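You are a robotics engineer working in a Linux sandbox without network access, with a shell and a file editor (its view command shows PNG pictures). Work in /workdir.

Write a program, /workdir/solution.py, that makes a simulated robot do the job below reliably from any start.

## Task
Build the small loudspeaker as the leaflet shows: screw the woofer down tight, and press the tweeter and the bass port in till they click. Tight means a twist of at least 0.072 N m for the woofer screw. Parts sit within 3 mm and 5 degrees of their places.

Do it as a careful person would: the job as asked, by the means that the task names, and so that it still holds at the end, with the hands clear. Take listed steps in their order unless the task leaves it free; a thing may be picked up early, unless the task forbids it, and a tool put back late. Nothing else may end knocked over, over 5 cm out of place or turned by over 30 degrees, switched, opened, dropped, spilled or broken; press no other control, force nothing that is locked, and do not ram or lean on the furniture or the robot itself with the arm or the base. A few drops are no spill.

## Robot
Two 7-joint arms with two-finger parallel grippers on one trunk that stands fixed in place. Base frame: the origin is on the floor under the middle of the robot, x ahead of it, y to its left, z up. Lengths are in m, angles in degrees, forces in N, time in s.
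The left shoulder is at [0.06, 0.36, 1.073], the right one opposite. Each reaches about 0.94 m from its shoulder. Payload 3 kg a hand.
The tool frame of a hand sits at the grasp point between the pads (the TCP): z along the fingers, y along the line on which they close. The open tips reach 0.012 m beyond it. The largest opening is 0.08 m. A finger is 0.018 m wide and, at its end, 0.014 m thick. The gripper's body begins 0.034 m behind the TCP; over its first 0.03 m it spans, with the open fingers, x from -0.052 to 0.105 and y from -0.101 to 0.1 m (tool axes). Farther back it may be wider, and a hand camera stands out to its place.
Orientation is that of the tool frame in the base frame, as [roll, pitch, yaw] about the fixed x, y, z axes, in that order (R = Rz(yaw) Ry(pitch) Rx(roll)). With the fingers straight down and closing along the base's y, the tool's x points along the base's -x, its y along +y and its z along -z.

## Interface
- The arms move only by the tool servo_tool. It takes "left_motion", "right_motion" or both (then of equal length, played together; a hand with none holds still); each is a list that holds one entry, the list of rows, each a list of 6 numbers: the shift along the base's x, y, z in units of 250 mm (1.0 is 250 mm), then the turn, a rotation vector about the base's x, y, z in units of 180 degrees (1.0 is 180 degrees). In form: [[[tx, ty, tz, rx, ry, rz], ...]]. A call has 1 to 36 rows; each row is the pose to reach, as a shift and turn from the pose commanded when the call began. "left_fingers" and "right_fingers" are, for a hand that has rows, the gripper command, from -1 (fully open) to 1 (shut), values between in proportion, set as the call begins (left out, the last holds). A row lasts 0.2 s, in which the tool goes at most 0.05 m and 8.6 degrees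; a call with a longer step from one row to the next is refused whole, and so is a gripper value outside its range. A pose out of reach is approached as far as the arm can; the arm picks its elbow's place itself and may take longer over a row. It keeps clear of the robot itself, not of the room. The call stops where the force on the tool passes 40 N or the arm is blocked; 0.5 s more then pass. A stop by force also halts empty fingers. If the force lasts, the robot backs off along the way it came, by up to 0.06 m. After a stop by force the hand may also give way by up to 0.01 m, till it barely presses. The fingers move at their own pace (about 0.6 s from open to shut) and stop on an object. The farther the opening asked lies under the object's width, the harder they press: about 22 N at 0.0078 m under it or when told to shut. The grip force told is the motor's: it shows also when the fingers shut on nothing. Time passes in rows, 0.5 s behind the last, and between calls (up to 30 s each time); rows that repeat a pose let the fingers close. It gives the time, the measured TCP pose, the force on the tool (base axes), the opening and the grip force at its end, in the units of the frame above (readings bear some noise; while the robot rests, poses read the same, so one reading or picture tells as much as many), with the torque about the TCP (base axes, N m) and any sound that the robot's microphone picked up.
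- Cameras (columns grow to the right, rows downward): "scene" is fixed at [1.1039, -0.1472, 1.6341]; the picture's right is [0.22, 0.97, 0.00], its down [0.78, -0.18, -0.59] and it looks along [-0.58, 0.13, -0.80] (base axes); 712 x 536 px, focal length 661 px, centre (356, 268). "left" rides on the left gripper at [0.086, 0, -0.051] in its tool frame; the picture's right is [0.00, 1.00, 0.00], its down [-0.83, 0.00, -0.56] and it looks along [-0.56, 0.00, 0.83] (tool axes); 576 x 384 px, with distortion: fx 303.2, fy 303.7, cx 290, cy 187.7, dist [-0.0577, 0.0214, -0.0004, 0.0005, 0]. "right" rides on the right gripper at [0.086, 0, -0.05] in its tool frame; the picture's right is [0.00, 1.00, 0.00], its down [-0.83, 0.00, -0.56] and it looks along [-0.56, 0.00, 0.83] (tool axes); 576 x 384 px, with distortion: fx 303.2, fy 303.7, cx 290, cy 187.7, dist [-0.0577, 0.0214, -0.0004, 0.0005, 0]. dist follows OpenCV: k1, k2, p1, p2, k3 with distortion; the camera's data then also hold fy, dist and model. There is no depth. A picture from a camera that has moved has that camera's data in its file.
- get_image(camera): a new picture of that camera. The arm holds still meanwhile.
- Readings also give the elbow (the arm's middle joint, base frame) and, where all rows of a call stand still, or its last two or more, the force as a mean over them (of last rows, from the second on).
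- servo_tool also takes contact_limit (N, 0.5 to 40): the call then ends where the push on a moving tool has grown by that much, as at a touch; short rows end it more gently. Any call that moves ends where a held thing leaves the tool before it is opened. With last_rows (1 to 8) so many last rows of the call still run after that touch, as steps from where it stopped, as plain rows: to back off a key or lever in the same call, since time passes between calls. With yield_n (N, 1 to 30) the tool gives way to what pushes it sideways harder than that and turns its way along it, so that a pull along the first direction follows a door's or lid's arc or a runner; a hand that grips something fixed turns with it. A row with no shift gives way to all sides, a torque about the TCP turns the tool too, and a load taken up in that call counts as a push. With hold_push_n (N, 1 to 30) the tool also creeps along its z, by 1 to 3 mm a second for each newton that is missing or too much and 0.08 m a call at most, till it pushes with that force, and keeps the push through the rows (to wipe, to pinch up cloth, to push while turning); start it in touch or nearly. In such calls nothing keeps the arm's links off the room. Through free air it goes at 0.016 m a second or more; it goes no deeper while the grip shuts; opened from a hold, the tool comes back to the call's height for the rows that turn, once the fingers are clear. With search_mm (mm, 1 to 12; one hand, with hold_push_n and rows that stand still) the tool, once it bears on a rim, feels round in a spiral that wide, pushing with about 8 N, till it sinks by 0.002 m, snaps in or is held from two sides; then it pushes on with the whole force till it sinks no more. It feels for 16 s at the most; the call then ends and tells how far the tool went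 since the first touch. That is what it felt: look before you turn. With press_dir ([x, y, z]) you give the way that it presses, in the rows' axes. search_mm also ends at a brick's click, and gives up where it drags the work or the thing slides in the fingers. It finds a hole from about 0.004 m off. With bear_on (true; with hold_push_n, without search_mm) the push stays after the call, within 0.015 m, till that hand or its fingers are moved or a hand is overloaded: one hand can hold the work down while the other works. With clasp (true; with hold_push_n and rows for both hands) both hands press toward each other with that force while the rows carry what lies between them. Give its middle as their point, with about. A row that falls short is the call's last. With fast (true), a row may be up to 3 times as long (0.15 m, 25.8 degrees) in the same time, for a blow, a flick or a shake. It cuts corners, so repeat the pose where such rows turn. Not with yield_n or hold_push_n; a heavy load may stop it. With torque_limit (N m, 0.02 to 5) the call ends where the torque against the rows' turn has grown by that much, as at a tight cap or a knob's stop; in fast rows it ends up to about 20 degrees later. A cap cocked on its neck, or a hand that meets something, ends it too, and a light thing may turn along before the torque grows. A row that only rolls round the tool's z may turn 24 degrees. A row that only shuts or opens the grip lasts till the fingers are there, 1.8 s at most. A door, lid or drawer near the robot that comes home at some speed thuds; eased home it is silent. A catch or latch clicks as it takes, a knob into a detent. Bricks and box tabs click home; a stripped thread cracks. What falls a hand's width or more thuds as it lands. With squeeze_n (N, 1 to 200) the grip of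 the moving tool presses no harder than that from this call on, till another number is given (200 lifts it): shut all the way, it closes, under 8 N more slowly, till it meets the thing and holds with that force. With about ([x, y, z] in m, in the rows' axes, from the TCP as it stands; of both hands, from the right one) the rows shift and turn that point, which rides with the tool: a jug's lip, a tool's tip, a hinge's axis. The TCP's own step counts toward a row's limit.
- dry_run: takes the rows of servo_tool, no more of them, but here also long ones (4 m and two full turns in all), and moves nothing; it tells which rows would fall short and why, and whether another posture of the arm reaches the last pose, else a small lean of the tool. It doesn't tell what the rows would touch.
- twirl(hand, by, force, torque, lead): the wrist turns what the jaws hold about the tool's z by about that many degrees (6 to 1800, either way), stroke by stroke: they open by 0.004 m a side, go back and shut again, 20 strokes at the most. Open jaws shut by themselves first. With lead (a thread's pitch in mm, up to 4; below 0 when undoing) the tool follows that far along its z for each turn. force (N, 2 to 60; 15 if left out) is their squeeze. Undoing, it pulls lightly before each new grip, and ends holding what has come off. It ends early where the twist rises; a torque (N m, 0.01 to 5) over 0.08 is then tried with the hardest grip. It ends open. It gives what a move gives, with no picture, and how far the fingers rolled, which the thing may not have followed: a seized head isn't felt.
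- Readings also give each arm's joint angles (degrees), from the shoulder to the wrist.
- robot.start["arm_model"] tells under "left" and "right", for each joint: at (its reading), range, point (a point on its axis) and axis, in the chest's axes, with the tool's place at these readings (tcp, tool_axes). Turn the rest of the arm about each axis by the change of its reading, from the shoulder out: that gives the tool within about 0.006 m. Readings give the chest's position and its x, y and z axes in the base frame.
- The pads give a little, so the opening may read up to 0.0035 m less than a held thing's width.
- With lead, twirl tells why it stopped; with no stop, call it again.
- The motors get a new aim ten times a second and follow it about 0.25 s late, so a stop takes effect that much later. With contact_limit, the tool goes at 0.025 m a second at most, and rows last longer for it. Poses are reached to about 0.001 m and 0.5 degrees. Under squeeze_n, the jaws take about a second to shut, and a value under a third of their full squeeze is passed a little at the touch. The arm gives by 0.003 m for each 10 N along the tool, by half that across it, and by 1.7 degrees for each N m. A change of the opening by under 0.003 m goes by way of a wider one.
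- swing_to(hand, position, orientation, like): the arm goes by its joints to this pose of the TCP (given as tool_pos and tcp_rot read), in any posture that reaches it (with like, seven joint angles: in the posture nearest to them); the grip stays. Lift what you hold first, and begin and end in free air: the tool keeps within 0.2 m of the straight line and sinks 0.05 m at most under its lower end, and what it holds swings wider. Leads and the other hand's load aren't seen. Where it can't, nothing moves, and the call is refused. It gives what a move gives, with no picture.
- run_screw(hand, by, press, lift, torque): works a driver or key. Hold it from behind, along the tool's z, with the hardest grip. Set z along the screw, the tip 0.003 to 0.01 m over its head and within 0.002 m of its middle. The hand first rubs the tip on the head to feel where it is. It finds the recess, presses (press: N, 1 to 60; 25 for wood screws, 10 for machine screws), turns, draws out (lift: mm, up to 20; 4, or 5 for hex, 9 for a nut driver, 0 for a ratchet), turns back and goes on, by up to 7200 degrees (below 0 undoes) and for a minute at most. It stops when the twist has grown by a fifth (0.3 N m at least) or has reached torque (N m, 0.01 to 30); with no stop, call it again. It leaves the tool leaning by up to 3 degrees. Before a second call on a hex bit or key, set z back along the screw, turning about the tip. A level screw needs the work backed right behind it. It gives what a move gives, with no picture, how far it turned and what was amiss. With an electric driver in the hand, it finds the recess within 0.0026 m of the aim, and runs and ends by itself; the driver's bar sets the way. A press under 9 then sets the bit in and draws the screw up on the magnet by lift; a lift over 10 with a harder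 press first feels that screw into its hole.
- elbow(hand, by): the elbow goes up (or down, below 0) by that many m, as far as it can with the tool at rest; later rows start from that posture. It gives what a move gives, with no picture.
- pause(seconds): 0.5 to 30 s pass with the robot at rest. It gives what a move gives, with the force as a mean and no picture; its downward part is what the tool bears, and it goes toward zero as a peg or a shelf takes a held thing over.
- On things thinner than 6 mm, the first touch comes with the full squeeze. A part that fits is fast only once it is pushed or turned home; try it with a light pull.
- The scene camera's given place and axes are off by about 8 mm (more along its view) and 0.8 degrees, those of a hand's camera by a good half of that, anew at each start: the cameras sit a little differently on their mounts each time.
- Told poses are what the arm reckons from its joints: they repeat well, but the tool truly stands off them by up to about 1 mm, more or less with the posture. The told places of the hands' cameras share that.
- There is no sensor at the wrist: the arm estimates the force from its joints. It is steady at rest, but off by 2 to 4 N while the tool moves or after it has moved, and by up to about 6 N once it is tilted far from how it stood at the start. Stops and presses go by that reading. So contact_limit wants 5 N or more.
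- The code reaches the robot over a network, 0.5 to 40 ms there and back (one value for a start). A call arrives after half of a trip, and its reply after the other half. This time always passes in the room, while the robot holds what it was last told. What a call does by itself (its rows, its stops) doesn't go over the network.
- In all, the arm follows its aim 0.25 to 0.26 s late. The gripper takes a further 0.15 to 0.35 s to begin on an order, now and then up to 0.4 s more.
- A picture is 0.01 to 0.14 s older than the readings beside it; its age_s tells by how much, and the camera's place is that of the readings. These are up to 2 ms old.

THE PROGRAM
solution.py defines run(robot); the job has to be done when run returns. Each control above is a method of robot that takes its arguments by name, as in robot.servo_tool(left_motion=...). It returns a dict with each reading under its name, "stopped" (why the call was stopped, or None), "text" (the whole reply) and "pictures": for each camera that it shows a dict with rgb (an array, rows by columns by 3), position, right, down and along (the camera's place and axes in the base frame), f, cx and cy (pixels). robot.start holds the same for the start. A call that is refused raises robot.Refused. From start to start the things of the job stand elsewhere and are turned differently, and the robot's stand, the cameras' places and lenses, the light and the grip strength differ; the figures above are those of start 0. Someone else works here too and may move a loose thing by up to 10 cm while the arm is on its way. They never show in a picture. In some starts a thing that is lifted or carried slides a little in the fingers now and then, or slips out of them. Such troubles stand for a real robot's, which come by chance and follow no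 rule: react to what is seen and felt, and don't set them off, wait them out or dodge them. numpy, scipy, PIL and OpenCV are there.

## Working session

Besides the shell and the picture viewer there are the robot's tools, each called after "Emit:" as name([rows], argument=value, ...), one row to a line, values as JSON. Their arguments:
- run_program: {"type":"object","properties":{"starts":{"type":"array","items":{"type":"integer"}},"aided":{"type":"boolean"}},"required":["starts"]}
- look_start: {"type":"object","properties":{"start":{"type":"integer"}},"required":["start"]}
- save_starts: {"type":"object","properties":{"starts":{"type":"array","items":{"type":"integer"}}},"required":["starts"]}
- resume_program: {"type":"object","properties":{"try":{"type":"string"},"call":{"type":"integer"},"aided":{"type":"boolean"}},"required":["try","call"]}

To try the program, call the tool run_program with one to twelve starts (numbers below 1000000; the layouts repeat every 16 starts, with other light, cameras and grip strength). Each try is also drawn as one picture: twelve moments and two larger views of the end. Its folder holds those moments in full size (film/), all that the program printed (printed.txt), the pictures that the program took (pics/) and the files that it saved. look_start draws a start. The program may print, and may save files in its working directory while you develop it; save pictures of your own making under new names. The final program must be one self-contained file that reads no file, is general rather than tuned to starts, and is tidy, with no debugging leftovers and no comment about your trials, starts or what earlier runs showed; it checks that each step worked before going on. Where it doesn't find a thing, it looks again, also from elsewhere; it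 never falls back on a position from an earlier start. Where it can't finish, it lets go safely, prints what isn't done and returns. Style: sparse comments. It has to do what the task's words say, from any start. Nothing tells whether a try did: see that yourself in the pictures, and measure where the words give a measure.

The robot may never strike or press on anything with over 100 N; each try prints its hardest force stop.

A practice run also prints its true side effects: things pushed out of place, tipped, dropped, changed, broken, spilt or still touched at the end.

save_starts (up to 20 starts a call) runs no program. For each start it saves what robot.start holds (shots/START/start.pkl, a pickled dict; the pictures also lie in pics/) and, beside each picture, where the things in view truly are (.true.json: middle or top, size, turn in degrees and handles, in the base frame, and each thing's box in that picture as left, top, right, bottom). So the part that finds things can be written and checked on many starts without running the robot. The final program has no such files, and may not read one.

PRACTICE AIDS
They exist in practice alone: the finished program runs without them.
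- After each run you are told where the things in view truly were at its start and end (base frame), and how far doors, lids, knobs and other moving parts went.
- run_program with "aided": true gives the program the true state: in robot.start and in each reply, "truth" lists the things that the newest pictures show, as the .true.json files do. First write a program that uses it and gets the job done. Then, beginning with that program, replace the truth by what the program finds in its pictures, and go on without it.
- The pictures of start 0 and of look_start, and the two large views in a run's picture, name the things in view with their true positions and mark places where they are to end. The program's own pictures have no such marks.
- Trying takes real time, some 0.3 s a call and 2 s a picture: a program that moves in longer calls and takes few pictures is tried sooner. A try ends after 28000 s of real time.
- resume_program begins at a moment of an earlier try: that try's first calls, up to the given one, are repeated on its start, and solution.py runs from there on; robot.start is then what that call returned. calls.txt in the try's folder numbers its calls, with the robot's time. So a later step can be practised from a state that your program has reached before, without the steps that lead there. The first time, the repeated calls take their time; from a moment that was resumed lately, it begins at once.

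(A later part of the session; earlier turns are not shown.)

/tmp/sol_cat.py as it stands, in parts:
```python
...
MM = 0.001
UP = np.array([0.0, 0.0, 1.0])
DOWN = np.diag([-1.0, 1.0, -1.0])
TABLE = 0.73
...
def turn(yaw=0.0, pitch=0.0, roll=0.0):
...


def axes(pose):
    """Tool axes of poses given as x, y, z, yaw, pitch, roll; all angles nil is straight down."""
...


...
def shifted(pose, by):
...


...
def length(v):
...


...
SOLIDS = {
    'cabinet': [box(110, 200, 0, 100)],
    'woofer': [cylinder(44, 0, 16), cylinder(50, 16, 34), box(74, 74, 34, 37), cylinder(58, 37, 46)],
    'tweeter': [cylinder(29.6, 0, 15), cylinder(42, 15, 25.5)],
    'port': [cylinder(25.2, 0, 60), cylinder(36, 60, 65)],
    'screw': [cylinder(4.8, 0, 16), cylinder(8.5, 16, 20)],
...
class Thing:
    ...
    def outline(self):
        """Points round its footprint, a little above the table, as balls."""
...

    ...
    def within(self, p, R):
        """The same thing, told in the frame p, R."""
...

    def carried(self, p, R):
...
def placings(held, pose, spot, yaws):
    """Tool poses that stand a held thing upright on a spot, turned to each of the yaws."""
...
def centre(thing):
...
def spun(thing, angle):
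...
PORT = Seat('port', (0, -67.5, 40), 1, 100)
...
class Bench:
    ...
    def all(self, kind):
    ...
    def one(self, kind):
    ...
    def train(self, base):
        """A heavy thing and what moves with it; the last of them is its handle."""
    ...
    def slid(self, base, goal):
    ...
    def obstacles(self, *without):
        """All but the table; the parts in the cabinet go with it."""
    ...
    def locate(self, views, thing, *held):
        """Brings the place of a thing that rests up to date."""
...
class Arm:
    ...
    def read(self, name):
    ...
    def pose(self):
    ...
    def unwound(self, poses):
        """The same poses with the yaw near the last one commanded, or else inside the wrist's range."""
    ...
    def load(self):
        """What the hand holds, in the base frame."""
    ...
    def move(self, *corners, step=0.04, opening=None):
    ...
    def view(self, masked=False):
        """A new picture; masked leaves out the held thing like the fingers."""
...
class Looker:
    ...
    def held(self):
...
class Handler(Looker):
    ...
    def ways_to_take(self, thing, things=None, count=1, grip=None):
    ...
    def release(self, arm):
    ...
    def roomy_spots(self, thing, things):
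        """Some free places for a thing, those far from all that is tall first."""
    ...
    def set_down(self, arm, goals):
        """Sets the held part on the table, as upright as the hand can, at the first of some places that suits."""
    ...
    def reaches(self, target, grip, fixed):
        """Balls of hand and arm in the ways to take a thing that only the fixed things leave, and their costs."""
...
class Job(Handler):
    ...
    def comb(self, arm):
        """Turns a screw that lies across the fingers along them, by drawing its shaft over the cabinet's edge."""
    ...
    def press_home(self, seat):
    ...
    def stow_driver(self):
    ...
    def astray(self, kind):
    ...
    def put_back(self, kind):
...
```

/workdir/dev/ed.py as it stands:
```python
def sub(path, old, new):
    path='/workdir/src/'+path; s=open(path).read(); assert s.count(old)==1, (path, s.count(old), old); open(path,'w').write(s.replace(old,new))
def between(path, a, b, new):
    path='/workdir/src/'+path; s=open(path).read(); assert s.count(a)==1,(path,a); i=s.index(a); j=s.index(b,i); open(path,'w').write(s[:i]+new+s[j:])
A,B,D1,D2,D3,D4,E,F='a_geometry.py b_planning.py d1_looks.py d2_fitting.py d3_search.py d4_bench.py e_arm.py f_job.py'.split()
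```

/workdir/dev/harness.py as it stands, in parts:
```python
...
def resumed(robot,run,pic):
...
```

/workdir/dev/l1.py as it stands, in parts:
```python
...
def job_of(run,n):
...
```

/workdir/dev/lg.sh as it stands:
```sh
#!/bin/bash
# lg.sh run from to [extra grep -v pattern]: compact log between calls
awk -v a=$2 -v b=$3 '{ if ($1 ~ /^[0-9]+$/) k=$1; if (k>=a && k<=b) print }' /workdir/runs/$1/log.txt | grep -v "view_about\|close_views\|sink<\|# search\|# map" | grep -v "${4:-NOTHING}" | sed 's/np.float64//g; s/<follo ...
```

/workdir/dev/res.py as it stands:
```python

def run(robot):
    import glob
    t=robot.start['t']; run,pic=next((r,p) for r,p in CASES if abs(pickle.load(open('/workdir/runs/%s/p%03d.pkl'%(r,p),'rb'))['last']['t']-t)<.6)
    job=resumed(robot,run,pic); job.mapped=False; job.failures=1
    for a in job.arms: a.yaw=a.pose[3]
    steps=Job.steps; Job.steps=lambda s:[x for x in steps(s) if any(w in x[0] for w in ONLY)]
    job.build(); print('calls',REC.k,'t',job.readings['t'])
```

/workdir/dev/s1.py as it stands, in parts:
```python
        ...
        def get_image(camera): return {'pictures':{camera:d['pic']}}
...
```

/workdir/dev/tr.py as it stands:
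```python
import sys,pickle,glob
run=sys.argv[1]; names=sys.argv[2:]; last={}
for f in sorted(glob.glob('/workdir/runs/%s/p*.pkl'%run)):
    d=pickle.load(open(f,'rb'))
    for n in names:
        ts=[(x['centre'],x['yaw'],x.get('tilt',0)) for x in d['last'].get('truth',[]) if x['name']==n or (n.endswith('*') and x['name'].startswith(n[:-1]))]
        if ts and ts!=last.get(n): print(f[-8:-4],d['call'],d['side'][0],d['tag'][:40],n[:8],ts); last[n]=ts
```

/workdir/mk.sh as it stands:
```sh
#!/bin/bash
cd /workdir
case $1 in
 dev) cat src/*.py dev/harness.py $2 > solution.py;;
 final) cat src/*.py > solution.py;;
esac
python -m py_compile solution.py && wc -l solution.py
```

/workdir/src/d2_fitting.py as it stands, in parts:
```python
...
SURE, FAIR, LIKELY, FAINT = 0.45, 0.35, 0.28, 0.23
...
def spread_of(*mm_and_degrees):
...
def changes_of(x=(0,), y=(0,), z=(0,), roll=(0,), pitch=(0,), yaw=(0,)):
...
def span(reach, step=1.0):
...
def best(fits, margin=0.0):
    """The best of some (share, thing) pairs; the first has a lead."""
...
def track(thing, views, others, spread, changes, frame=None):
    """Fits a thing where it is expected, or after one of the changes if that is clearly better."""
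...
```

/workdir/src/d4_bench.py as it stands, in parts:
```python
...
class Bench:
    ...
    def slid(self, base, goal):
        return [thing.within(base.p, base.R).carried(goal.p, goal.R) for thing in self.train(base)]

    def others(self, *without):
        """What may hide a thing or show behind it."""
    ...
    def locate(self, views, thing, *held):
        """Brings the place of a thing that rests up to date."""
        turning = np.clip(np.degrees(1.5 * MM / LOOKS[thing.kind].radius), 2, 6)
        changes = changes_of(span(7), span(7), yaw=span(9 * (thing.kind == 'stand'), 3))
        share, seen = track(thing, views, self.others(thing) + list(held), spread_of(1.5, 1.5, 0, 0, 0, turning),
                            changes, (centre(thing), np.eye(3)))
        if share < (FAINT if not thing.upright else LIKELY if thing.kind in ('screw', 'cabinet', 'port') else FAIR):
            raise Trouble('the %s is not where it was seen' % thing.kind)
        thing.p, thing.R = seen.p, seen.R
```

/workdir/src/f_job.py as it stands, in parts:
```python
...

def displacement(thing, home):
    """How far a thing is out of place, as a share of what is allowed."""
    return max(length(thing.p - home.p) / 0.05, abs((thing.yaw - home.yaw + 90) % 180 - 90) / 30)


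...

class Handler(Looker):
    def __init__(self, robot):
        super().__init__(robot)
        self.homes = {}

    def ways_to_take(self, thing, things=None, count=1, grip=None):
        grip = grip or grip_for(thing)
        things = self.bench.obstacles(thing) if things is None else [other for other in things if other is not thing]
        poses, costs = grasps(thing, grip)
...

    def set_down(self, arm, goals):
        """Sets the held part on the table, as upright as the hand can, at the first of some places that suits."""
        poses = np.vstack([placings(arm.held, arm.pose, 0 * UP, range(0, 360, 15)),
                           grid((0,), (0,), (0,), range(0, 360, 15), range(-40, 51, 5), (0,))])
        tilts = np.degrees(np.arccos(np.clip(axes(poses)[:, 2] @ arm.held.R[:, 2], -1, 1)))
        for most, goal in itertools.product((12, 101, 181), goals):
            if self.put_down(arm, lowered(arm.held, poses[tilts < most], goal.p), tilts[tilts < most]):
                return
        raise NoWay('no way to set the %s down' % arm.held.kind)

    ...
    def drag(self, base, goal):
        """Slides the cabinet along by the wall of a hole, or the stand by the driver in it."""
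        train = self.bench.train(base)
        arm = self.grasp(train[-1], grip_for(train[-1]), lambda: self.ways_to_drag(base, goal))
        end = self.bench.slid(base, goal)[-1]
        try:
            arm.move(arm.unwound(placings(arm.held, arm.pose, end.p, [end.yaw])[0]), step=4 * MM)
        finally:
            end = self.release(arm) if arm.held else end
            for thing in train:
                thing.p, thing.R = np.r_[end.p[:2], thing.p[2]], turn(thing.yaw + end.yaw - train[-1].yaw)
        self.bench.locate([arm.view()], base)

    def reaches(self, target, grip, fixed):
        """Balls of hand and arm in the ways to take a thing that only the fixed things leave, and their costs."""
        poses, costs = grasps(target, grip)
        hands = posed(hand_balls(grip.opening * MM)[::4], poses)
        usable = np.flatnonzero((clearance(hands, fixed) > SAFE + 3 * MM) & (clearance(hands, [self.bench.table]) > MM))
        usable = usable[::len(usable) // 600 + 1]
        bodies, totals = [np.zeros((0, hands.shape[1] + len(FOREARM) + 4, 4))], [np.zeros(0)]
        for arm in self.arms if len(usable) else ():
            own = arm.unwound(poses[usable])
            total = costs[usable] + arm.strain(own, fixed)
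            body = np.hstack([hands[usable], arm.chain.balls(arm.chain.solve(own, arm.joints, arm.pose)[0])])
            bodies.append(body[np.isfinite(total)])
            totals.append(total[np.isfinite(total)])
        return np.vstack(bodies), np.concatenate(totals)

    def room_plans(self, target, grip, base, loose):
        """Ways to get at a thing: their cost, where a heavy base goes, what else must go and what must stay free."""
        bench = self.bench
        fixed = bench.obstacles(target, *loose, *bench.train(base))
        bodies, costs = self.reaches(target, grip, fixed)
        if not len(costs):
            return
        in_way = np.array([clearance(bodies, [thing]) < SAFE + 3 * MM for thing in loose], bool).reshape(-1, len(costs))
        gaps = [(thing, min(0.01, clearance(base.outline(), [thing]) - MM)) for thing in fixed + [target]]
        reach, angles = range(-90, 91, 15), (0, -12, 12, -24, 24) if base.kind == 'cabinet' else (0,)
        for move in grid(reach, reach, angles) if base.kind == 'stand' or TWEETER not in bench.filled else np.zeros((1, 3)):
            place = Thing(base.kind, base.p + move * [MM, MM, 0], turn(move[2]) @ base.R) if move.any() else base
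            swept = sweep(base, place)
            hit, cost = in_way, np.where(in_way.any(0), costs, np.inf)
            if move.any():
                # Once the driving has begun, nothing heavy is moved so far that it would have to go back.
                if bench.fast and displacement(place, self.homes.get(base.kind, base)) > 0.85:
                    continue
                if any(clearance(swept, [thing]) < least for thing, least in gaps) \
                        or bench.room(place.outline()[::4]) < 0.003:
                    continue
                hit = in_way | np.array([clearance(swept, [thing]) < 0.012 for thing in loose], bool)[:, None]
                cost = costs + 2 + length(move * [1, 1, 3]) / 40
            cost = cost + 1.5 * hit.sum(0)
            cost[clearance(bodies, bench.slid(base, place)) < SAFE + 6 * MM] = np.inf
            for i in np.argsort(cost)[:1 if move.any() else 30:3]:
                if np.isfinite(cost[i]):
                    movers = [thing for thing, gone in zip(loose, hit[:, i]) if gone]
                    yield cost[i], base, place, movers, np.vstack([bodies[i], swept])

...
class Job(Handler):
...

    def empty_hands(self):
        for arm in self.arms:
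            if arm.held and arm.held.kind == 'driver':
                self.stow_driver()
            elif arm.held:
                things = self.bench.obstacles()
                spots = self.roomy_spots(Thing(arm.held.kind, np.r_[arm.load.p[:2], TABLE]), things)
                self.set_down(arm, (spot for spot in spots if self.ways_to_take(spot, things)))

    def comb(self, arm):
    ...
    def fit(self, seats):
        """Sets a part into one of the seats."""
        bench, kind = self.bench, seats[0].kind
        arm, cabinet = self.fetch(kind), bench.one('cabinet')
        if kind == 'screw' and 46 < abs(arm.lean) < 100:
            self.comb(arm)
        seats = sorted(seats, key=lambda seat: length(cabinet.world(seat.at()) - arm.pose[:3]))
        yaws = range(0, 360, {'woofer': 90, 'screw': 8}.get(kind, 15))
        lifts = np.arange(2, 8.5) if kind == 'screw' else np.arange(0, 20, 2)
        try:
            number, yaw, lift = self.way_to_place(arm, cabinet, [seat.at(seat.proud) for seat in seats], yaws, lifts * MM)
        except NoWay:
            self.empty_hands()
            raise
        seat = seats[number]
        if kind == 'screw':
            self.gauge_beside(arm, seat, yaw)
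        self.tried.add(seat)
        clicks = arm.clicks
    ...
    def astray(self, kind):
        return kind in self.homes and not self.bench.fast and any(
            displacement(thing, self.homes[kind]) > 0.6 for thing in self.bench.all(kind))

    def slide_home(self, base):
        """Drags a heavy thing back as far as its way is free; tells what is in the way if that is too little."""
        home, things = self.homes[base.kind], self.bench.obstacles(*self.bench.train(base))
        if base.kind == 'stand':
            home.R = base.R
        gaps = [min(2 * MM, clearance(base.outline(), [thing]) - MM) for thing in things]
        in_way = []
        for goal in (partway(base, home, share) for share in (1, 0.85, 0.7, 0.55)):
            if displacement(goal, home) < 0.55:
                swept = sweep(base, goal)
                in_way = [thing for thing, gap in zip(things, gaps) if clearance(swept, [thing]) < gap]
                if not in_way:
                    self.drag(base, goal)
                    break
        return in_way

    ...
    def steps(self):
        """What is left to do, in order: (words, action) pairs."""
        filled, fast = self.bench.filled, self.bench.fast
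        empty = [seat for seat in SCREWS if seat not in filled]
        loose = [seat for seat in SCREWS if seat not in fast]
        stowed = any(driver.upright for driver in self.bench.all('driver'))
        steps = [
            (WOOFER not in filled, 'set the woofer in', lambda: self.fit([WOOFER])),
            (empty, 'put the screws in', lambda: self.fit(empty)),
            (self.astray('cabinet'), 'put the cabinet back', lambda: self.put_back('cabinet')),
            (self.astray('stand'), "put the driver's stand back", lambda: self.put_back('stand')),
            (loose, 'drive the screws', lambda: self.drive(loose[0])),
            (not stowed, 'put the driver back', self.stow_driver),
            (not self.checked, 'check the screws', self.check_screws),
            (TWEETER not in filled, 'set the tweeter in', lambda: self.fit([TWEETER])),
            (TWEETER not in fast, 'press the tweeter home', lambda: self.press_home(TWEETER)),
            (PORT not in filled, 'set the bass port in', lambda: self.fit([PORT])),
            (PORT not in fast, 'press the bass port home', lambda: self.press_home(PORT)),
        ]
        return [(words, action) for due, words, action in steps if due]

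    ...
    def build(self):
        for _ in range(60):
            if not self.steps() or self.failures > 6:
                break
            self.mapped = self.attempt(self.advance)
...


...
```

```bash
cd /workdir; W=200 dev/lg.sh 071_start118 313 453 "rise\|feel<grasp" | head -90; python dev/tr.py 071_start118 tweeter 'loudspeaker cabinet' | tail -14
```

```text
313 pic 70 left take
   # gripped 0.64 tweeter err [ 0.4 -0.6 -0.2] yaw 78.4 tilt 0.7/0 hand [-80.   14.8   0.1]
   # place (0,(1.0658141036401503e-14),(0.004))
314 l move<aim [0.4201,0.267,0.8757] [179.9,-14.8,100.0] w0.0412 q[-12,-4,30,156,-19,36,-46] 
315 l move<aim [0.5055,0.1761,0.8766] [180.0,-14.6,103.8] w0.0 q[-6,14,32,134,-26,47,-32] ['heard: thud','stopped in row 7 (left hand): the held thing left the tool; the commanded pose is now the meas
316 l move<aim [0.5048,0.1773,0.8767] [-179.9,-14.7,103.8] w0.0099 q[-7,14,32,134,-26,47,-32] 
   # SETBACK Trouble('the tweeter left the fingers') 
339 l move<reach<approach<grasp<take [0.5341,0.2036,0.8839] [179.9,-26.5,161.8] w0.0583 q[16,22,2,116,-1,69,1] 
340 l move<reach<approach<grasp<take [0.4468,0.2492,0.7853] [179.9,-20.0,-129.9] w0.0583 q[12,17,1,146,36,31,30] 
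341 pic 80 left grasp<take
   # locate 0.77 tweeter err [-0.1  1.   0.5] yaw 62.0 tilt 0.0/0
344 l fingers<grasp<take [0.4472,0.2486,0.7551] [179.8,-20.0,-129.9] w0.0412 q[11,23,2,144,39,28,27] 
345 l fingers<grasp<take [0.4472,0.2486,0.7551] [179.8,-20.0,-129.9] w0.0412 q[11,23,2,144,39,28,27] 
346 pic 81 left take
   # gripped 0.69 tweeter err [ 0.8  1.8 -0.7] yaw 62.3 tilt 0.3/0 hand [50.1 20.   0.2]
   # place (0,(-2.6645352591003757e-15),(0.004))
347 l move<aim [0.4466,0.2482,0.8468] [180.0,-19.9,-129.9] w0.0 q[13,7,-1,148,29,39,37] ['stopped in row 7 (left hand): the held thing left the tool; the commanded pose is now the measured one']
348 l move<aim [0.4469,0.2482,0.8462] [179.9,-19.9,-129.9] w0.0099 q[13,7,-1,148,29,38,37] 
   # SETBACK Trouble('the tweeter left the fingers') 
   # in_seat 0.01 tweeter err [ 119.1 -123.7   81.3] yaw 85.7 tilt 0.2/67 off [-0.4 -0.2  0.8] -0.0
380 l move<park<reach<approach<grasp<take [0.4841,0.3008,1.1999] [179.9,0.8,142.5] w0.0099 q[-37,-31,35,124,18,82,-46] 
381 l move<park<reach<approach<grasp<take [0.4995,0.3107,1.2903] [-179.8,0.1,-179.8] w0.0099 q[-48,-27,40,106,17,95,-9] 
382 l swing_home<park<reach<approach<grasp<take [0.5001,0.3098,1.2895] [-179.8,0.0,179.9] w0.0099 q[2,-19,3,107,1,92,5] 
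383 r move<reach<approach<grasp<take [0.4193,0.2657,0.7856] [-179.9,-10.3,-36.9] w0.0583 q[46,56,21,78,-35,54,-62] 
384 pic 95 right grasp<take
   # locate 0.58 tweeter err [-0.2 -1.4  0.5] yaw 43.9 tilt 68.0/67
387 r fingers<grasp<take [0.4198,0.2634,0.755] [-179.9,-10.3,-36.9] w0.0409 q[47,59,20,77,-36,52,-61] 
388 r fingers<grasp<take [0.4198,0.2634,0.755] [-179.9,-10.3,-36.9] w0.0409 q[47,59,20,77,-36,52,-61] 
389 pic 96 right take
   # gripped 0.40 tweeter err [-0.  -1.2  0.4] yaw 43.0 tilt 67.0/67 hand [143.1  10.3  -0.1]
   # place (0,(135.0),(0.008))
390 r move<aim [0.4197,0.2631,0.9046] [-180.0,-10.3,-36.9] w0.0409 q[44,45,25,81,-31,63,-65] 
391 r move<aim [0.548,0.1361,0.8672] [-179.3,56.6,-40.0] w0.0409 q[-1,66,50,79,10,67,-112] 
392 pic 97 right aim
   # locate 0.34 cabinet err [ 1.  -0.1 -0. ] yaw 0.1 tilt 0.0/0
   # held 0.26 tweeter err [-1.7  1.4  2.2] yaw 17.6 tilt 5.9/1
393 r move<aim [0.5477,0.1362,0.8927] [-179.4,56.5,-40.0] w0.0409 q[-2,63,51,80,11,68,-110] 
394 r move<aim [0.5503,0.1347,0.865] [-179.3,51.2,-39.1] w0.0409 q[1,64,48,79,7,65,-110] 
395 pic 98 right aim
   # locate 0.53 cabinet err [ 0.6 -1.6 -0. ] yaw -0.1 tilt 0.0/0
   # held 0.59 tweeter err [-2.1  1.7  2.4] yaw 18.7 tilt 0.8/5
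396 r move<aim [0.5506,0.1323,0.8636] [-178.9,51.8,-39.9] w0.0409 q[0,63,49,81,8,64,-110] 
400 r feel [0.5502,0.1326,0.8522] [-178.9,51.8,-39.9] w0.0409 q[0,64,48,80,8,63,-111] ['touch']
402 r move<aim [0.5498,0.1325,0.8939] [-178.9,51.7,-39.8] w0.0409 q[-1,61,50,82,9,65,-109] 
403 r move<aim [0.5499,0.1325,0.8638] [-178.9,51.8,-39.8] w0.0409 q[0,63,49,81,8,64,-110] 
404 pic 99 right aim
   # locate 0.52 cabinet err [ 0.4 -2.1 -0. ] yaw -0.3 tilt 0.0/0
   # held 0.57 tweeter err [-1.6  1.6  1.5] yaw 17.7 tilt 3.4/4
405 r move<aim [0.5521,0.1318,0.8652] [-178.3,55.1,-39.4] w0.0409 q[-1,65,50,79,9,66,-112] 
409 r feel [0.5501,0.131,0.8525] [-178.4,55.1,-39.5] w0.0409 q[-1,66,49,80,9,65,-112] ['touch']
411 r move<aim [0.5501,0.1309,0.8942] [-178.4,55.1,-39.4] w0.0409 q[-2,62,51,81,10,66,-110] 
412 r move<aim [0.5508,0.1318,0.8647] [-179.2,55.3,-40.1] w0.0409 q[-1,65,50,79,9,66,-111] 
413 pic 100 right aim
   # locate 0.45 cabinet err [ 0.3 -1.6 -0. ] yaw -0.3 tilt 0.0/0
   # held 0.58 tweeter err [-2.1  1.4  1.4] yaw 17.4 tilt 0.8/1
414 r move<aim [0.5507,0.1318,0.8645] [-179.3,56.1,-39.8] w0.0409 q[-1,66,50,78,9,67,-112] 
418 r feel [0.5518,0.1333,0.8523] [-179.2,56.1,-39.8] w0.0409 q[0,67,49,77,9,67,-112] ['touch']
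420 r move<aim [0.5514,0.1335,0.894] [-179.3,56.1,-39.8] w0.0409 q[-2,63,51,79,10,68,-110] 
421 r move<aim [0.5513,0.1316,0.8655] [-179.2,56.1,-39.7] w0.0409 q[-1,66,50,78,9,67,-112] 
422 pic 101 right aim
   # locate raised Trouble('the cabinet is not where it was seen') last share 0.25
   # SETBACK Trouble('the cabinet is not where it was seen') 
444 l move<park<reach<put_down<set_down<empty_hands [0.53,0.281,1.2562] [-180.0,-5.2,156.2] w0.0099 q[4,-11,5,103,0,93,-15] 
445 l move<park<reach<put_down<set_down<empty_hands [0.5003,0.3103,1.29] [179.9,-0.3,179.8] w0.0099 q[0,-19,5,106,2,93,5] 
446 r move<reach<put_down<set_down<empty_hands [0.3851,0.0733,0.7955] [-179.3,56.4,150.0] w0.0406 q[-49,-72,118,122,12,37,102] 
447 r move<reach<put_down<set_down<empty_hands [0.3852,0.0734,0.7664] [-179.2,56.1,150.5] w0.0406 q[-51,-74,121,120,13,36,103] 
448 r feel<put_down<set_down<empty_hands [0.3852,0.0735,0.7558] [-179.1,56.0,150.6] w0.0406 q[-51,-75,122,120,14,35,103] ['touch']
449 r feel<put_down<set_down<empty_hands [0.3851,0.0735,0.7558] [-179.1,56.0,150.6] w0.0406 q[-51,-75,122,119,14,36,103] ['touch']
450 r fingers<release<put_down<set_down<empty_hands [0.3851,0.0735,0.7558] [-179.1,56.0,150.6] w0.0516 q[-51,-75,122,119,14,36,103] 
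452 pic 111 right put_down<set_down<empty_hands
   # locate raised Trouble('the tweeter is not where it was seen') last share 0.33
   # SETBACK Trouble('the tweeter is not where it was seen') 
453 r move<park [0.4801,-0.3801,1.1993] [179.9,0.1,-180.0] w0.0516 q[-12,-26,8,126,4,80,-6] 
p097 392 r aim<insert<fit tweeter [([0.545, 0.139, 0.858], -58.0, 1)]
p098 395 r aim<insert<fit tweeter [([0.548, 0.137, 0.855], -58.0, 5)]
p099 404 r aim<insert<fit tweeter [([0.547, 0.135, 0.854], -58.0, 4)]
p100 413 r aim<insert<fit tweeter [([0.548, 0.135, 0.855], -58.0, 1)]
p101 422 r aim<insert<fit tweeter [([0.548, 0.135, 0.856], -58.0, 0)]
p102 425 r view_about<survey<look_round tweeter [([0.514, -0.019, 1.138], 128.0, 76)]
p103 427 r view_about<survey<look_round tweeter [([0.471, -0.025, 1.063], 150.0, 71)]
p104 429 r view_about<survey<look_round tweeter [([0.571, -0.045, 1.057], -139.0, 76)]
p105 431 r view_about<survey<look_round tweeter [([0.664, -0.044, 1.046], -123.0, 91)]
p106 433 r view_about<survey<look_round tweeter [([0.73, 0.05, 1.042], -115.0, 98)]
p107 437 l view_about<survey<look_round tweeter [([0.475, -0.38, 1.19], 159.0, 52)]
p109 441 l view_about<survey<look_round tweeter [([0.475, -0.379, 1.19], 159.0, 52)]
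p110 443 l view_about<survey<look_round tweeter [([0.475, -0.38, 1.19], 159.0, 52)]
p111 452 r put_down<set_down<empty_hands tweeter [([0.391, 0.071, 0.742], 137.0, 0)]
```

```bash
cd /workdir; cat > /tmp/t.py <<'EOF'
def tipped(pose,pivot,toward,angle):
    Q=Rotation.from_rotvec(np.cross(UP,toward)/length(toward[:2])*np.radians(angle)).as_matrix()
    turned=Rotation.from_matrix(Q@axes(pose)@DOWN).as_euler('ZYX',degrees=True)
    return np.r_[pivot+Q@(pose[:3]-pivot),pose[3],turned[1:]]
def run(robot):
    job=resumed(robot,'071_start126',41); arm=job.arms[1]; arm.yaw=arm.pose[3]
    def yaw():
        for c in('scene','left','right'):
            o=robot.get_image(camera=c); t=[(x['centre'],x['yaw'],x.get('tilt',0)) for x in o['truth'] if x['name']=='yellow screwdriver block']
            if t: return t[0]
    p0=arm.pose.copy(); p0[4:]=0; y=yaw(); print(p0,y)
    for th,step in ((4,6),(4,-6),(6,6),(6,-6),(5,8),(5,-8)):
        rows=[]; a=y[1]
        for k in range(2):
            c=turn(a+step*(1+2*k))@[.0525,.035,0]; by=np.cross(UP,c)*np.radians(step)*-1; foot=np.r_[p0[:2],TABLE]
            A,B=shifted(p0,-by/2),shifted(p0,by/2)
            rows+=[tipped(A,foot+c,c,th),tipped(B,foot+c,c,th),tipped(B,foot-c,-c,th),tipped(A,foot-c,-c,th)]
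        arm.move(*rows,p0,step=4*MM); y=yaw(); print(th,step,y,y[1]-a,arm.read('wrist_force'))
EOF
./mk.sh dev /tmp/t.py
```

```text
2240 solution.py
```

Emit:
resume_program(try="071_start126", call=166, aided=true)

```text
start 126: the program ran to its end; ended at 382 s after 24 calls; force stops 0; side effects: nearfield tool power is still touched; picture: runs/073_start126/film.png
truly, at the start (base frame, m): loudspeaker cabinet middle [0.556, -0.029, 0.78], turned 4.0 degrees; woofer middle [0.43, -0.102, 0.753], turned -7.0 degrees; woofer screw middle [0.823, 0.057, 0.74], turned 76.0 degrees; woofer screw middle [0.478, 0.179, 0.74], turned 78.0 degrees; woofer screw middle [0.458, 0.038, 0.74], turned 48.0 degrees; woofer screw middle [0.653, -0.137, 0.74], turned 107.0 degrees; tweeter middle [0.425, 0.127, 0.742], turned 35.0 degrees; bass port middle [0.582, 0.125, 0.762], turned -133.0 degrees; electric cross screwdriver middle [0.72, 0.115, 0.889], turned -4.0 degrees; loudspeaker leaflet middle [0.592, 0.331, 0.863], turned 6.0 degrees; way bar (green end pushed in: it drives in; red: o middle [0.72, 0.111, 0.838], slid to 0.005 (shut -0.005, open 0.005); electric cross screwdriver shaft middle [0.72, 0.116, 0.785], turned to -0.0 degrees (shut 0.0, open 360.0); yellow screwdriver block middle [0.72, 0.116, 0.765], turned -4.0 degrees; cross screwdriver middle [0.753, -0.081, 0.745], turned 2.0 degrees; woofer screw block middle [0.715, -0.027, 0.742], turned 0.0 degrees; driver valve middle [0.899, -0.092, 0.786], turned -115.0 degrees
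truly, at the end (base frame, m): loudspeaker cabinet middle [0.556, -0.029, 0.78], turned 4.0 degrees; woofer middle [0.556, -0.029, 0.819], turned 4.0 degrees; woofer screw middle [0.823, 0.057, 0.74], turned 76.0 degrees; woofer screw middle [0.523, 0.0, 0.832], turned -86.0 degrees; woofer screw middle [0.527, -0.062, 0.832], turned 63.0 degrees; woofer screw middle [0.589, -0.057, 0.832], turned 144.0 degrees; tweeter middle [0.425, 0.127, 0.742], turned 35.0 degrees; bass port middle [0.582, 0.125, 0.762], turned -133.0 degrees; electric cross screwdriver middle [0.719, 0.114, 0.889], turned -4.0 degrees; way bar (green end pushed in: it drives in; red: o middle [0.719, 0.109, 0.838], slid to 0.005 (shut -0.005, open 0.005); electric cross screwdriver shaft middle [0.719, 0.114, 0.785], turned to -336.3 degrees (shut 0.0, open 360.0); yellow screwdriver block middle [0.719, 0.114, 0.765], turned -8.0 degrees; power valve middle [0.899, 0.068, 0.804], turned -75.0 degrees; woofer screw block middle [0.715, -0.027, 0.742], turned 0.0 degrees; power valve middle [0.899, -0.012, 0.804], turned -130.0 degrees; loudspeaker leaflet middle [0.592, 0.331, 0.863], turned 6.0 degrees
truly, parts that move: way bar (green end pushed in: it drives in; red: o slides from -5 (shut) to 5 (open) mm: 5 at the start, 5 to 5 on the way, 5 at the end; electric cross screwdriver shaft turns from 0 (shut) to 360 (open) degrees: -0 at the start, -336.3 to -0 on the way, -336.3 at the end
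[ 0.7  0.1  0.9 -4.4  0.   0. ] ([0.72, 0.116, 0.765], -4.0, 0)
4 6 ([0.717, 0.117, 0.765], 16.0, 0) 20.0 [-0.1  1.4  0.6]
4 -6 ([0.72, 0.115, 0.765], -3.0, 0) -19.0 [ 0.9 -1.4  0.7]
6 6 ([0.717, 0.117, 0.765], 15.0, 0) 18.0 [-1.5  2.5  3.7]
6 -6 ([0.719, 0.115, 0.765], -4.0, 0) -19.0 [ 1.2 -0.1  5.1]
5 8 ([0.716, 0.119, 0.765], 17.0, 0) 21.0 [-2.7  2.   4.6]
5 -8 ([0.719, 0.114, 0.765], -8.0, 0) -25.0 [ 0.  -2.6  3.2]
```

```bash
cd /workdir/dev; cat > e_tmp.py <<'EOF'
from ed import *
between(F,"def displacement(thing, home):","class Handler(Looker):",'''def yaw_to(thing, goal):
    return (goal.yaw - thing.yaw + 90) % 180 - 90


def displacement(thing, home):
    """How far a thing is out of place, as a share of what is allowed."""
    return max(length(thing.p - home.p) / 0.05, abs(yaw_to(thing, home)) / 30)


def partway(base, goal, share):
    return Thing(base.kind, base.p + (goal.p - base.p) * share, turn(yaw_to(base, goal) * share) @ base.R)


def sweep(base, goal):
    return np.vstack([partway(base, goal, share).outline() for share in np.linspace(0.2, 1, 6)])


def tipped(pose, pivot, toward, angle):
    Q = Rotation.from_rotvec(np.cross(UP, toward) / max(length(toward), MM) * np.radians(angle)).as_matrix()
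    angles = Rotation.from_matrix(Q @ axes(pose) @ DOWN).as_euler('ZYX', degrees=True)
    return np.r_[pivot + Q @ (pose[:3] - pivot), pose[3], angles[1:]]


def towing(stand, goal, start, end):
    """Poses of a hand on the driver that take its stand to a goal.

    The stand turns freely on the shaft: rocking it between two corners turns it, and a leading tip keeps it straight."""
    angle, poses = yaw_to(stand, goal), []
    for done in np.arange(5, abs(angle), 10) * np.sign(angle):
        corner = turn(done) @ stand.R @ SOLIDS['stand'][0].half * [1, 1, 0]
        stride = np.cross(corner, UP) * np.radians(3) * np.sign(angle)
        poses += [tipped(shifted(start, stride * way), stand.p + corner * side, corner * side, 4)
                  for side, way in ((1, -1), (1, 1), (-1, 1), (-1, -1))]
    poses += [tipped(pose, pose[:3] - UP * 0.16, start[:3] - end[:3], 1.2) for pose in (start, end)]
    return poses + [end]


''')
between(F,"        end = self.bench.slid(base, goal)[-1]\n        try:","    def reaches(self",'''        places = self.bench.slid(base, goal)
        start, end = (arm.unwound(placings(arm.held, arm.pose, handle.p, [handle.yaw])[0])
                      for handle in (train[-1], places[-1]))
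        try:
            arm.move(*towing(base, goal, start, end) if base.kind == 'stand' else [end], step=4 * MM)
        finally:
            if arm.held:
                self.release(arm)
        for thing, place in zip(train, places):
            thing.p, thing.R = place.p, place.R
        self.bench.locate([arm.view()], base)

''')
sub(D4,"        return [thing.within(base.p, base.R).carried(goal.p, goal.R) for thing in self.train(base)]\n",
"        return [replace(goal)] + [replace(thing, p=thing.p + goal.p - base.p) for thing in self.train(base)[1:]]\n")
sub(D4,"span(9 * (thing.kind == 'stand'), 3)","span(42 * (thing.kind == 'stand'), 3)")
sub(F,"""        if base.kind == 'stand':
            home.R = base.R
""","")
sub(F,"""                # Once the driving has begun, nothing heavy is moved so far that it would have to go back.
                if bench.fast and displacement(place, self.homes.get(base.kind, base)) > 0.85:
""","""                # Once the driving has begun, the cabinet is not moved so far that it would have to go back.
                if bench.fast and base.kind == 'cabinet' and displacement(place, self.homes.get('cabinet', base)) > 0.85:
""")
sub(F,"""        return kind in self.homes and not self.bench.fast and any(
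            displacement(thing, self.homes[kind]) > 0.6 for thing in self.bench.all(kind))
""","""        return any(displacement(thing, self.homes.get(kind, thing)) > 0.6 for thing in self.bench.all(kind))
""")
sub(F,"""            (self.astray('cabinet'), 'put the cabinet back', lambda: self.put_back('cabinet')),
            (self.astray('stand'), "put the driver's stand back", lambda: self.put_back('stand')),
""","""            (not fast and self.astray('cabinet'), 'put the cabinet back', lambda: self.put_back('cabinet')),
            (not fast and self.astray('stand'), 'put the stand back', lambda: self.put_back('stand')),
""")
sub(F,"""lambda: self.press_home(PORT)),
""","""lambda: self.press_home(PORT)),
            (fast and self.astray('stand'), 'put the stand back', lambda: self.put_back('stand')),
""")
sub(F,'''    def set_down(self, arm, goals):
''','''    def set_down(self, arm, goals, tilt_limits=(12, 101, 181)):
''')
sub(F,"itertools.product((12, 101, 181), goals)","itertools.product(tilt_limits, goals)")
sub(F,"""    def empty_hands(self):
        for arm in self.arms:
            if arm.held and arm.held.kind == 'driver':
                self.stow_driver()
            elif arm.held:
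                things = self.bench.obstacles()
                spots = self.roomy_spots(Thing(arm.held.kind, np.r_[arm.load.p[:2], TABLE]), things)
                self.set_down(arm, (spot for spot in spots if self.ways_to_take(spot, things)))
""","""    def spots_for(self, arm):
        things = self.bench.obstacles()
        spots = self.roomy_spots(Thing(arm.held.kind, np.r_[arm.load.p[:2], TABLE]), things)
        return [spot for spot in spots if self.ways_to_take(spot, things)]

    def empty_hands(self):
        for arm in self.arms:
            if arm.held and arm.held.kind == 'driver':
                self.stow_driver()
            elif arm.held:
                self.set_down(arm, self.spots_for(arm))
""")
sub(F,"""            self.comb(arm)
        seats""","""            self.comb(arm)
        elif kind != 'screw' and abs(arm.lean) > 36 and self.failures < 5:
            # Stood upright on the table, it can be taken properly.
            with suppress(NoWay):
                return self.set_down(arm, self.spots_for(arm), (12,))
        seats""")
sub(F,"self.failures > 6","self.failures > 8")
EOF
python e_tmp.py; cd ..; grep -n "def track" -A22 src/d2_fitting.py; grep -n "def slide" -A28 src/d2_fitting.py
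```

```text
199:def track(thing, views, others, spread, changes, frame=None):
200-    """Fits a thing where it is expected, or after one of the changes if that is clearly better."""
201-    starts = thing, slide(thing, views, others, changes, frame, 1 + len(LOOKS[thing.kind].edges) // 300)[1]
202-    return best([refine(start, views, others, spread, frame) for start in starts], 0.06)
203-
204-
205-def pitched(thing, angle, frame):
206-    return nudged(thing, spread_of(0, 0, 0, 0, angle, 0), *frame)
207-
208-
209-def refit(thing, views, others, frame):
210-    """Fits a held thing anew; frame is the tool's, moved to where the pads pinch it."""
211-    step = np.degrees(0.6 * MM / max(length(thing.p - frame[0]), 0.02))
212-    spread = spread_of(1, 0.5, 2, 2, 2, 1)
213-    changes = changes_of(z=range(-2, 6), roll=span(4 * step, step), pitch=span(max(6 * step, 4), step))
214-    fit = track(thing, views, others, spread, changes, frame)
215-    if fit[0] > (SURE if thing.kind == 'driver' else 0.55):
216-        return fit
217-    changes = changes_of(x=span(4.5, 1.5), z=np.arange(-3, 13, 1.5), pitch=span(5, 2 * step))
218-    return best([fit] + [track(pitched(thing, angle, frame), views, others, spread, changes, frame)
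219-                         for angle in span(30, 10)], 0.1)
220-
221-
172:def slide(thing, views, others, changes, frame=None, every=1):
173-    """The best of some small changes of a thing's pose, and the share of its edges that show there."""
174-    p, R = frame or (thing.p, np.eye(3))
175-    total, count = np.zeros(len(changes)), 10
176-    for view in views:
177-        edges = Edges(view, thing, others, every)
178-        if len(edges):
179-            moves = np.concatenate([np.tile(R.T, (len(edges), 1, 1)), np.cross(R.T, (edges.points - p)[:, None])], 1)
180-            total += clearness(edges.answers(edges.at[:, None] + changes @ (moves @ edges.rates))).sum(0)
181-            count += len(edges)
182-    return total.max() / count, nudged(thing, changes[total.argmax()], p, R)
183-
184-
185-def changes_of(x=(0,), y=(0,), z=(0,), roll=(0,), pitch=(0,), yaw=(0,)):
186-    return spread_of(1, 1, 1, 1, 1, 1) * grid(x, y, z, roll, pitch, yaw)
187-
188-
189-def span(reach, step=1.0):
190-    return np.arange(-round(reach / step), round(reach / step) + 1) * step
191-
192-
193-def best(fits, margin=0.0):
194-    """The best of some (share, thing) pairs; the first has a lead."""
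195-    fits = list(fits)
196-    return fits[np.argmax([share + margin * (i == 0) for i, (share, _) in enumerate(fits)])]
197-
198-
199-def track(thing, views, others, spread, changes, frame=None):
200-    """Fits a thing where it is expected, or after one of the changes if that is clearly better."""
```

```bash
cd /workdir/dev; cat > e_tmp.py <<'EOF'
from ed import *
between(D4,"        changes = changes_of(span(7), span(7), yaw=span(42","        if share < (FAINT if not thing.upright","""        swivels = thing.kind == 'stand'
        changes = changes_of(span(7), span(7), yaw=span(9 * swivels, 3))
        starts = [thing] + [spun(thing, angle) for angle in (-16, 16, -32, 32) if swivels]
        share, seen = best([track(start, views, self.others(thing) + list(held), spread_of(1.5, 1.5, 0, 0, 0, turning),
                                  changes, (centre(thing), np.eye(3))) for start in starts], 0.1)
""")
EOF
python e_tmp.py; cd ..; tail -14 src/d4_bench.py; cat dev/l1.py | head -30; grep -n "class View" -A25 src/d2_fitting.py | head -50
```

```text
            else:
                self.filled.add(seat)

    def locate(self, views, thing, *held):
        """Brings the place of a thing that rests up to date."""
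        turning = np.clip(np.degrees(1.5 * MM / LOOKS[thing.kind].radius), 2, 6)
        swivels = thing.kind == 'stand'
        changes = changes_of(span(7), span(7), yaw=span(9 * swivels, 3))
        starts = [thing] + [spun(thing, angle) for angle in (-16, 16, -32, 32) if swivels]
        share, seen = best([track(start, views, self.others(thing) + list(held), spread_of(1.5, 1.5, 0, 0, 0, turning),
                                  changes, (centre(thing), np.eye(3))) for start in starts], 0.1)
        if share < (FAINT if not thing.upright else LIKELY if thing.kind in ('screw', 'cabinet', 'port') else FAIR):
            raise Trouble('the %s is not where it was seen' % thing.kind)
        thing.p, thing.R = seen.p, seen.R
from h1 import *
def job_of(run,n):
    d=pk(run,n); st=pickle.load(open('/workdir/shots/%s/start.pkl'%(int(run.split('start')[1])%16),'rb'))
    class R:
        start=st
        class Refused(Exception): pass
    j=S.Job(R); j.readings.update(d['last']); s=d['state']; b=j.bench; T=lambda t:t and S.Thing(*t)
    b.things=[T(t) for t in s['things']]; b.corners,b.floor=s['corners'],s['floor']; b.filled,b.fast,j.tried=({S.SEATS[i] for i in s[k]} for k in('filled','fast','tried'))
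    for a,h,p,m in zip(j.arms,s['held'],s['pinch'],s['mounts']): a.held,a.pinch=T(h),p; a.mount[:]=m
    return j,d
if __name__=='__main__':
    j,d=job_of('043_start15',10); t=j.bench.one('port'); print(t.p,t.R[:,2],t.tilt)
    g=S.LOOSE_GRIPS['port']; P,c=S.grasps(t,g); print(len(P)); H=S.posed(S.hand_balls(.08),P); ok=S.clearance(H,[j.bench.table])>.0015; print(ok.sum())
    for o in j.bench.obstacles(t):
        k=S.clearance(H,[o])>.004; print(o.kind,o.p,(k&ok).sum())
    ok&=S.clearance(H,j.bench.obstacles(t))>.004; print(ok.sum())
9:class View:
10-    """A picture of a hand's camera; mount is the shared estimate of how that camera sits off its told place."""
11-
12-    def __init__(self, picture, mount, fingers):
13-        self.mount, self.fingers = mount, fingers
14-        self.told = np.array(picture['position'], float)
15-        self.told_axes = Rotation.from_matrix(np.array([picture[key] for key in ('right', 'down', 'along')]).T)
16-        self.focal = np.array([picture['f'], picture.get('fy', picture['f'])])
17-        self.middle = np.array([picture['cx'], picture['cy']])
18-        self.lens = picture.get('dist', np.zeros(5))
19-        self.rgb = cv2.GaussianBlur(picture['rgb'].astype(np.float32), (0, 0), 0.7)
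20-        self.grey = self.rgb.mean(2)
21-        self.size = np.array(self.grey.shape[::-1])
22-        self.level = cv2.GaussianBlur(self.grey, (0, 0), 4) + 10
23-        self.slopes = np.dstack([cv2.Scharr(channel, -1, *way) / 32 for way in ((1, 0), (0, 1))
24-                                 for channel in (self.grey, self.rgb[..., 0] - self.rgb[..., 2])])
25-        speck = cv2.cornerMinEigenVal(np.log(self.grey + 10), 5)
26-        warmth = (self.rgb[..., 0] - self.rgb[..., 2]) / (self.grey + 20)
27-        self.tones = np.dstack([np.log(self.grey + 10), warmth, np.sqrt(speck.clip(0))])
28-        self.settle()
29-
30-    def settle(self):
31-        self.eye = self.told + self.told_axes.apply(self.mount[:3])
32-        self.axes = (self.told_axes * Rotation.from_rotvec(self.mount[3:])).as_matrix()
33-
34-    def pixels(self, points):
```

```bash
cd /workdir/dev; cat > loc1.py <<'EOF'
from l1 import *
def vw(j,d):
    arm=j.arms[d['side']=='left']; arm.robot=type('R',(),{'get_image':staticmethod(lambda camera:{'pictures':{camera:d['pic']}})}); return arm.view()
if __name__=='__main__':
  for run,n in(('071_start126',42),('071_start133',47),('071_start133',92),('071_start127',47),('071_start127',40),('068_start104',60)):
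    j,d=job_of(run,n); st=j.bench.one('stand'); y0=st.yaw; t0=time.time()
    try: j.bench.locate([vw(j,d)],st); r='ok'
    except S.Trouble as e: r=e
    t=[(x['centre'],x['yaw']) for x in d['last']['truth'] if x['name']=='yellow screwdriver block']
    print(run,n,r,round(y0),'->',(st.p*1000).round(),round(st.yaw),t,'%.1fs'%(time.time()-t0))
EOF
python loc1.py; cd ..; (cat dev/res.py; echo "CASES=[('071_start126',57)]; ONLY=['back']; STOP_AFTER=3") > /tmp/t.py; grep " pic 5[5-8] " runs/071_start126/log.txt; ./mk.sh dev /tmp/t.py
```

```text
071_start126 42 ok -4 -> [706. 185. 730.] -38 [([0.706, 0.185, 0.765], -38.0)] 0.2s
071_start133 47 ok 164 -> [649. 183. 730.] 151 [([0.65, 0.183, 0.765], -30.0)] 0.2s
071_start133 92 ok 151 -> [686. 187. 730.] 129 [([0.687, 0.186, 0.765], -52.0)] 0.2s
071_start127 47 ok 177 -> [732. 122. 730.] -166 [([0.732, 0.122, 0.765], 14.0)] 0.2s
071_start127 40 ok 174 -> [746. 190. 730.] 177 [([0.746, 0.19, 0.765], -3.0)] 0.2s
068_start104 60 ok 8 -> [750. 169. 730.] 10 [([0.749, 0.168, 0.765], 10.0)] 0.1s
217 pic 55 left still_upright<insert<fit
220 pic 56 left fit
223 pic 57 left grasp<drag<slide_home<put_back
231 pic 58 left drag<slide_home<put_back
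2264 solution.py
```

```bash
cd /workdir; (cat dev/res.py; echo "CASES=[('071_start126',56),('071_start133',92),('071_start118',96)]; ONLY=['back','tweeter']; STOP_AFTER=5") > /tmp/t.py; ./mk.sh dev /tmp/t.py
```

```text
2264 solution.py
```

Emit:
resume_program(try="071_start126", call=220, aided=true)

```text
start 126: the program ran to its end; ended at 550 s after 72 calls; force stops 0; side effects: none; picture: runs/074_start126/film.png
truly, at the start (base frame, m): loudspeaker cabinet middle [0.556, -0.029, 0.78], turned 4.0 degrees; woofer middle [0.43, -0.102, 0.753], turned -7.0 degrees; woofer screw middle [0.823, 0.057, 0.74], turned 76.0 degrees; woofer screw middle [0.478, 0.179, 0.74], turned 78.0 degrees; woofer screw middle [0.458, 0.038, 0.74], turned 48.0 degrees; woofer screw middle [0.653, -0.137, 0.74], turned 107.0 degrees; tweeter middle [0.425, 0.127, 0.742], turned 35.0 degrees; bass port middle [0.582, 0.125, 0.762], turned -133.0 degrees; electric cross screwdriver middle [0.72, 0.115, 0.889], turned -4.0 degrees; loudspeaker leaflet middle [0.592, 0.331, 0.863], turned 6.0 degrees; way bar (green end pushed in: it drives in; red: o middle [0.72, 0.111, 0.838], slid to 0.005 (shut -0.005, open 0.005); electric cross screwdriver shaft middle [0.72, 0.116, 0.785], turned to -0.0 degrees (shut 0.0, open 360.0); yellow screwdriver block middle [0.72, 0.116, 0.765], turned -4.0 degrees; cross screwdriver middle [0.753, -0.081, 0.745], turned 2.0 degrees; woofer screw block middle [0.715, -0.027, 0.742], turned 0.0 degrees; driver valve middle [0.899, -0.092, 0.786], turned -115.0 degrees
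truly, at the end (base frame, m): loudspeaker cabinet middle [0.557, -0.03, 0.78], turned 4.0 degrees; woofer middle [0.557, -0.03, 0.819], turned 3.0 degrees; woofer screw middle [0.586, 0.003, 0.832], turned 81.0 degrees; woofer screw middle [0.524, -0.001, 0.832], turned -87.0 degrees; woofer screw middle [0.528, -0.063, 0.832], turned 62.0 degrees; woofer screw middle [0.59, -0.058, 0.832], turned 144.0 degrees; tweeter middle [0.552, 0.037, 0.827], turned -21.0 degrees; bass port middle [0.582, 0.125, 0.762], turned -133.0 degrees
truly, parts that move: way bar (green end pushed in: it drives in; red: o slides from -5 (shut) to 5 (open) mm: 5 at the start, 5 to 5 on the way, 5 at the end; electric cross screwdriver shaft turns from 0 (shut) to 360 (open) degrees: -0 at the start, -374.4 to -0 on the way, -374.4 at the end
The loudspeaker is built.
calls 71 t 549.7
```

Emit:
resume_program(try="071_start118", call=389, aided=true)

```text
start 118: the program ran to its end; ended at 916 s after 75 calls; force stops 1, the hardest at 40 N; side effects: none; picture: runs/075_start118/film.png
truly, at the start (base frame, m): loudspeaker cabinet middle [0.55, 0.071, 0.78], turned 6.0 degrees; woofer middle [0.406, 0.094, 0.753], turned -78.0 degrees; woofer screw middle [0.548, 0.261, 0.74], turned 129.0 degrees; woofer screw middle [0.683, -0.043, 0.74], turned 73.0 degrees; woofer screw middle [0.814, 0.095, 0.74], turned 36.0 degrees; woofer screw middle [0.597, -0.057, 0.74], turned 131.0 degrees; tweeter middle [0.419, 0.271, 0.742], turned -79.0 degrees; bass port middle [0.434, -0.014, 0.762], turned -56.0 degrees; loudspeaker leaflet middle [0.607, 0.432, 0.863], turned -1.0 degrees; electric cross screwdriver middle [0.726, 0.229, 0.889], turned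 0.0 degrees; way bar (green end pushed in: it drives in; red: o middle [0.726, 0.224, 0.838], slid to 0.005 (shut -0.005, open 0.005); electric cross screwdriver shaft middle [0.726, 0.23, 0.785], turned to -0.0 degrees (shut 0.0, open 360.0); yellow screwdriver block middle [0.726, 0.23, 0.765], turned 0.0 degrees; cross screwdriver middle [0.746, 0.01, 0.745], turned 1.0 degrees; woofer screw block middle [0.715, 0.073, 0.742], turned 0.0 degrees
truly, at the end (base frame, m): loudspeaker cabinet middle [0.551, 0.071, 0.78], turned 5.0 degrees; woofer middle [0.551, 0.071, 0.819], turned -85.0 degrees; woofer screw middle [0.579, 0.104, 0.827], turned 34.0 degrees; woofer screw middle [0.584, 0.042, 0.827], turned -85.0 degrees; woofer screw middle [0.522, 0.037, 0.827], turned -82.0 degrees; woofer screw middle [0.517, 0.099, 0.827], turned -127.0 degrees; tweeter middle [0.545, 0.137, 0.827], turned -53.0 degrees; bass port middle [0.434, -0.014, 0.762], turned -56.0 degrees
truly, parts that move: way bar (green end pushed in: it drives in; red: o slides from -5 (shut) to 5 (open) mm: 5 at the start, 5 to 5 on the way, 5 at the end; electric cross screwdriver shaft turns from 0 (shut) to 360 (open) degrees: -0 at the start, -10086.2 to -0 on the way, -10086.2 at the end
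Setback: Trouble('the cabinet is not where it was seen') call 38 pic 12 ['fit', 'locate']
The loudspeaker is built.
calls 74 t 915.8
```

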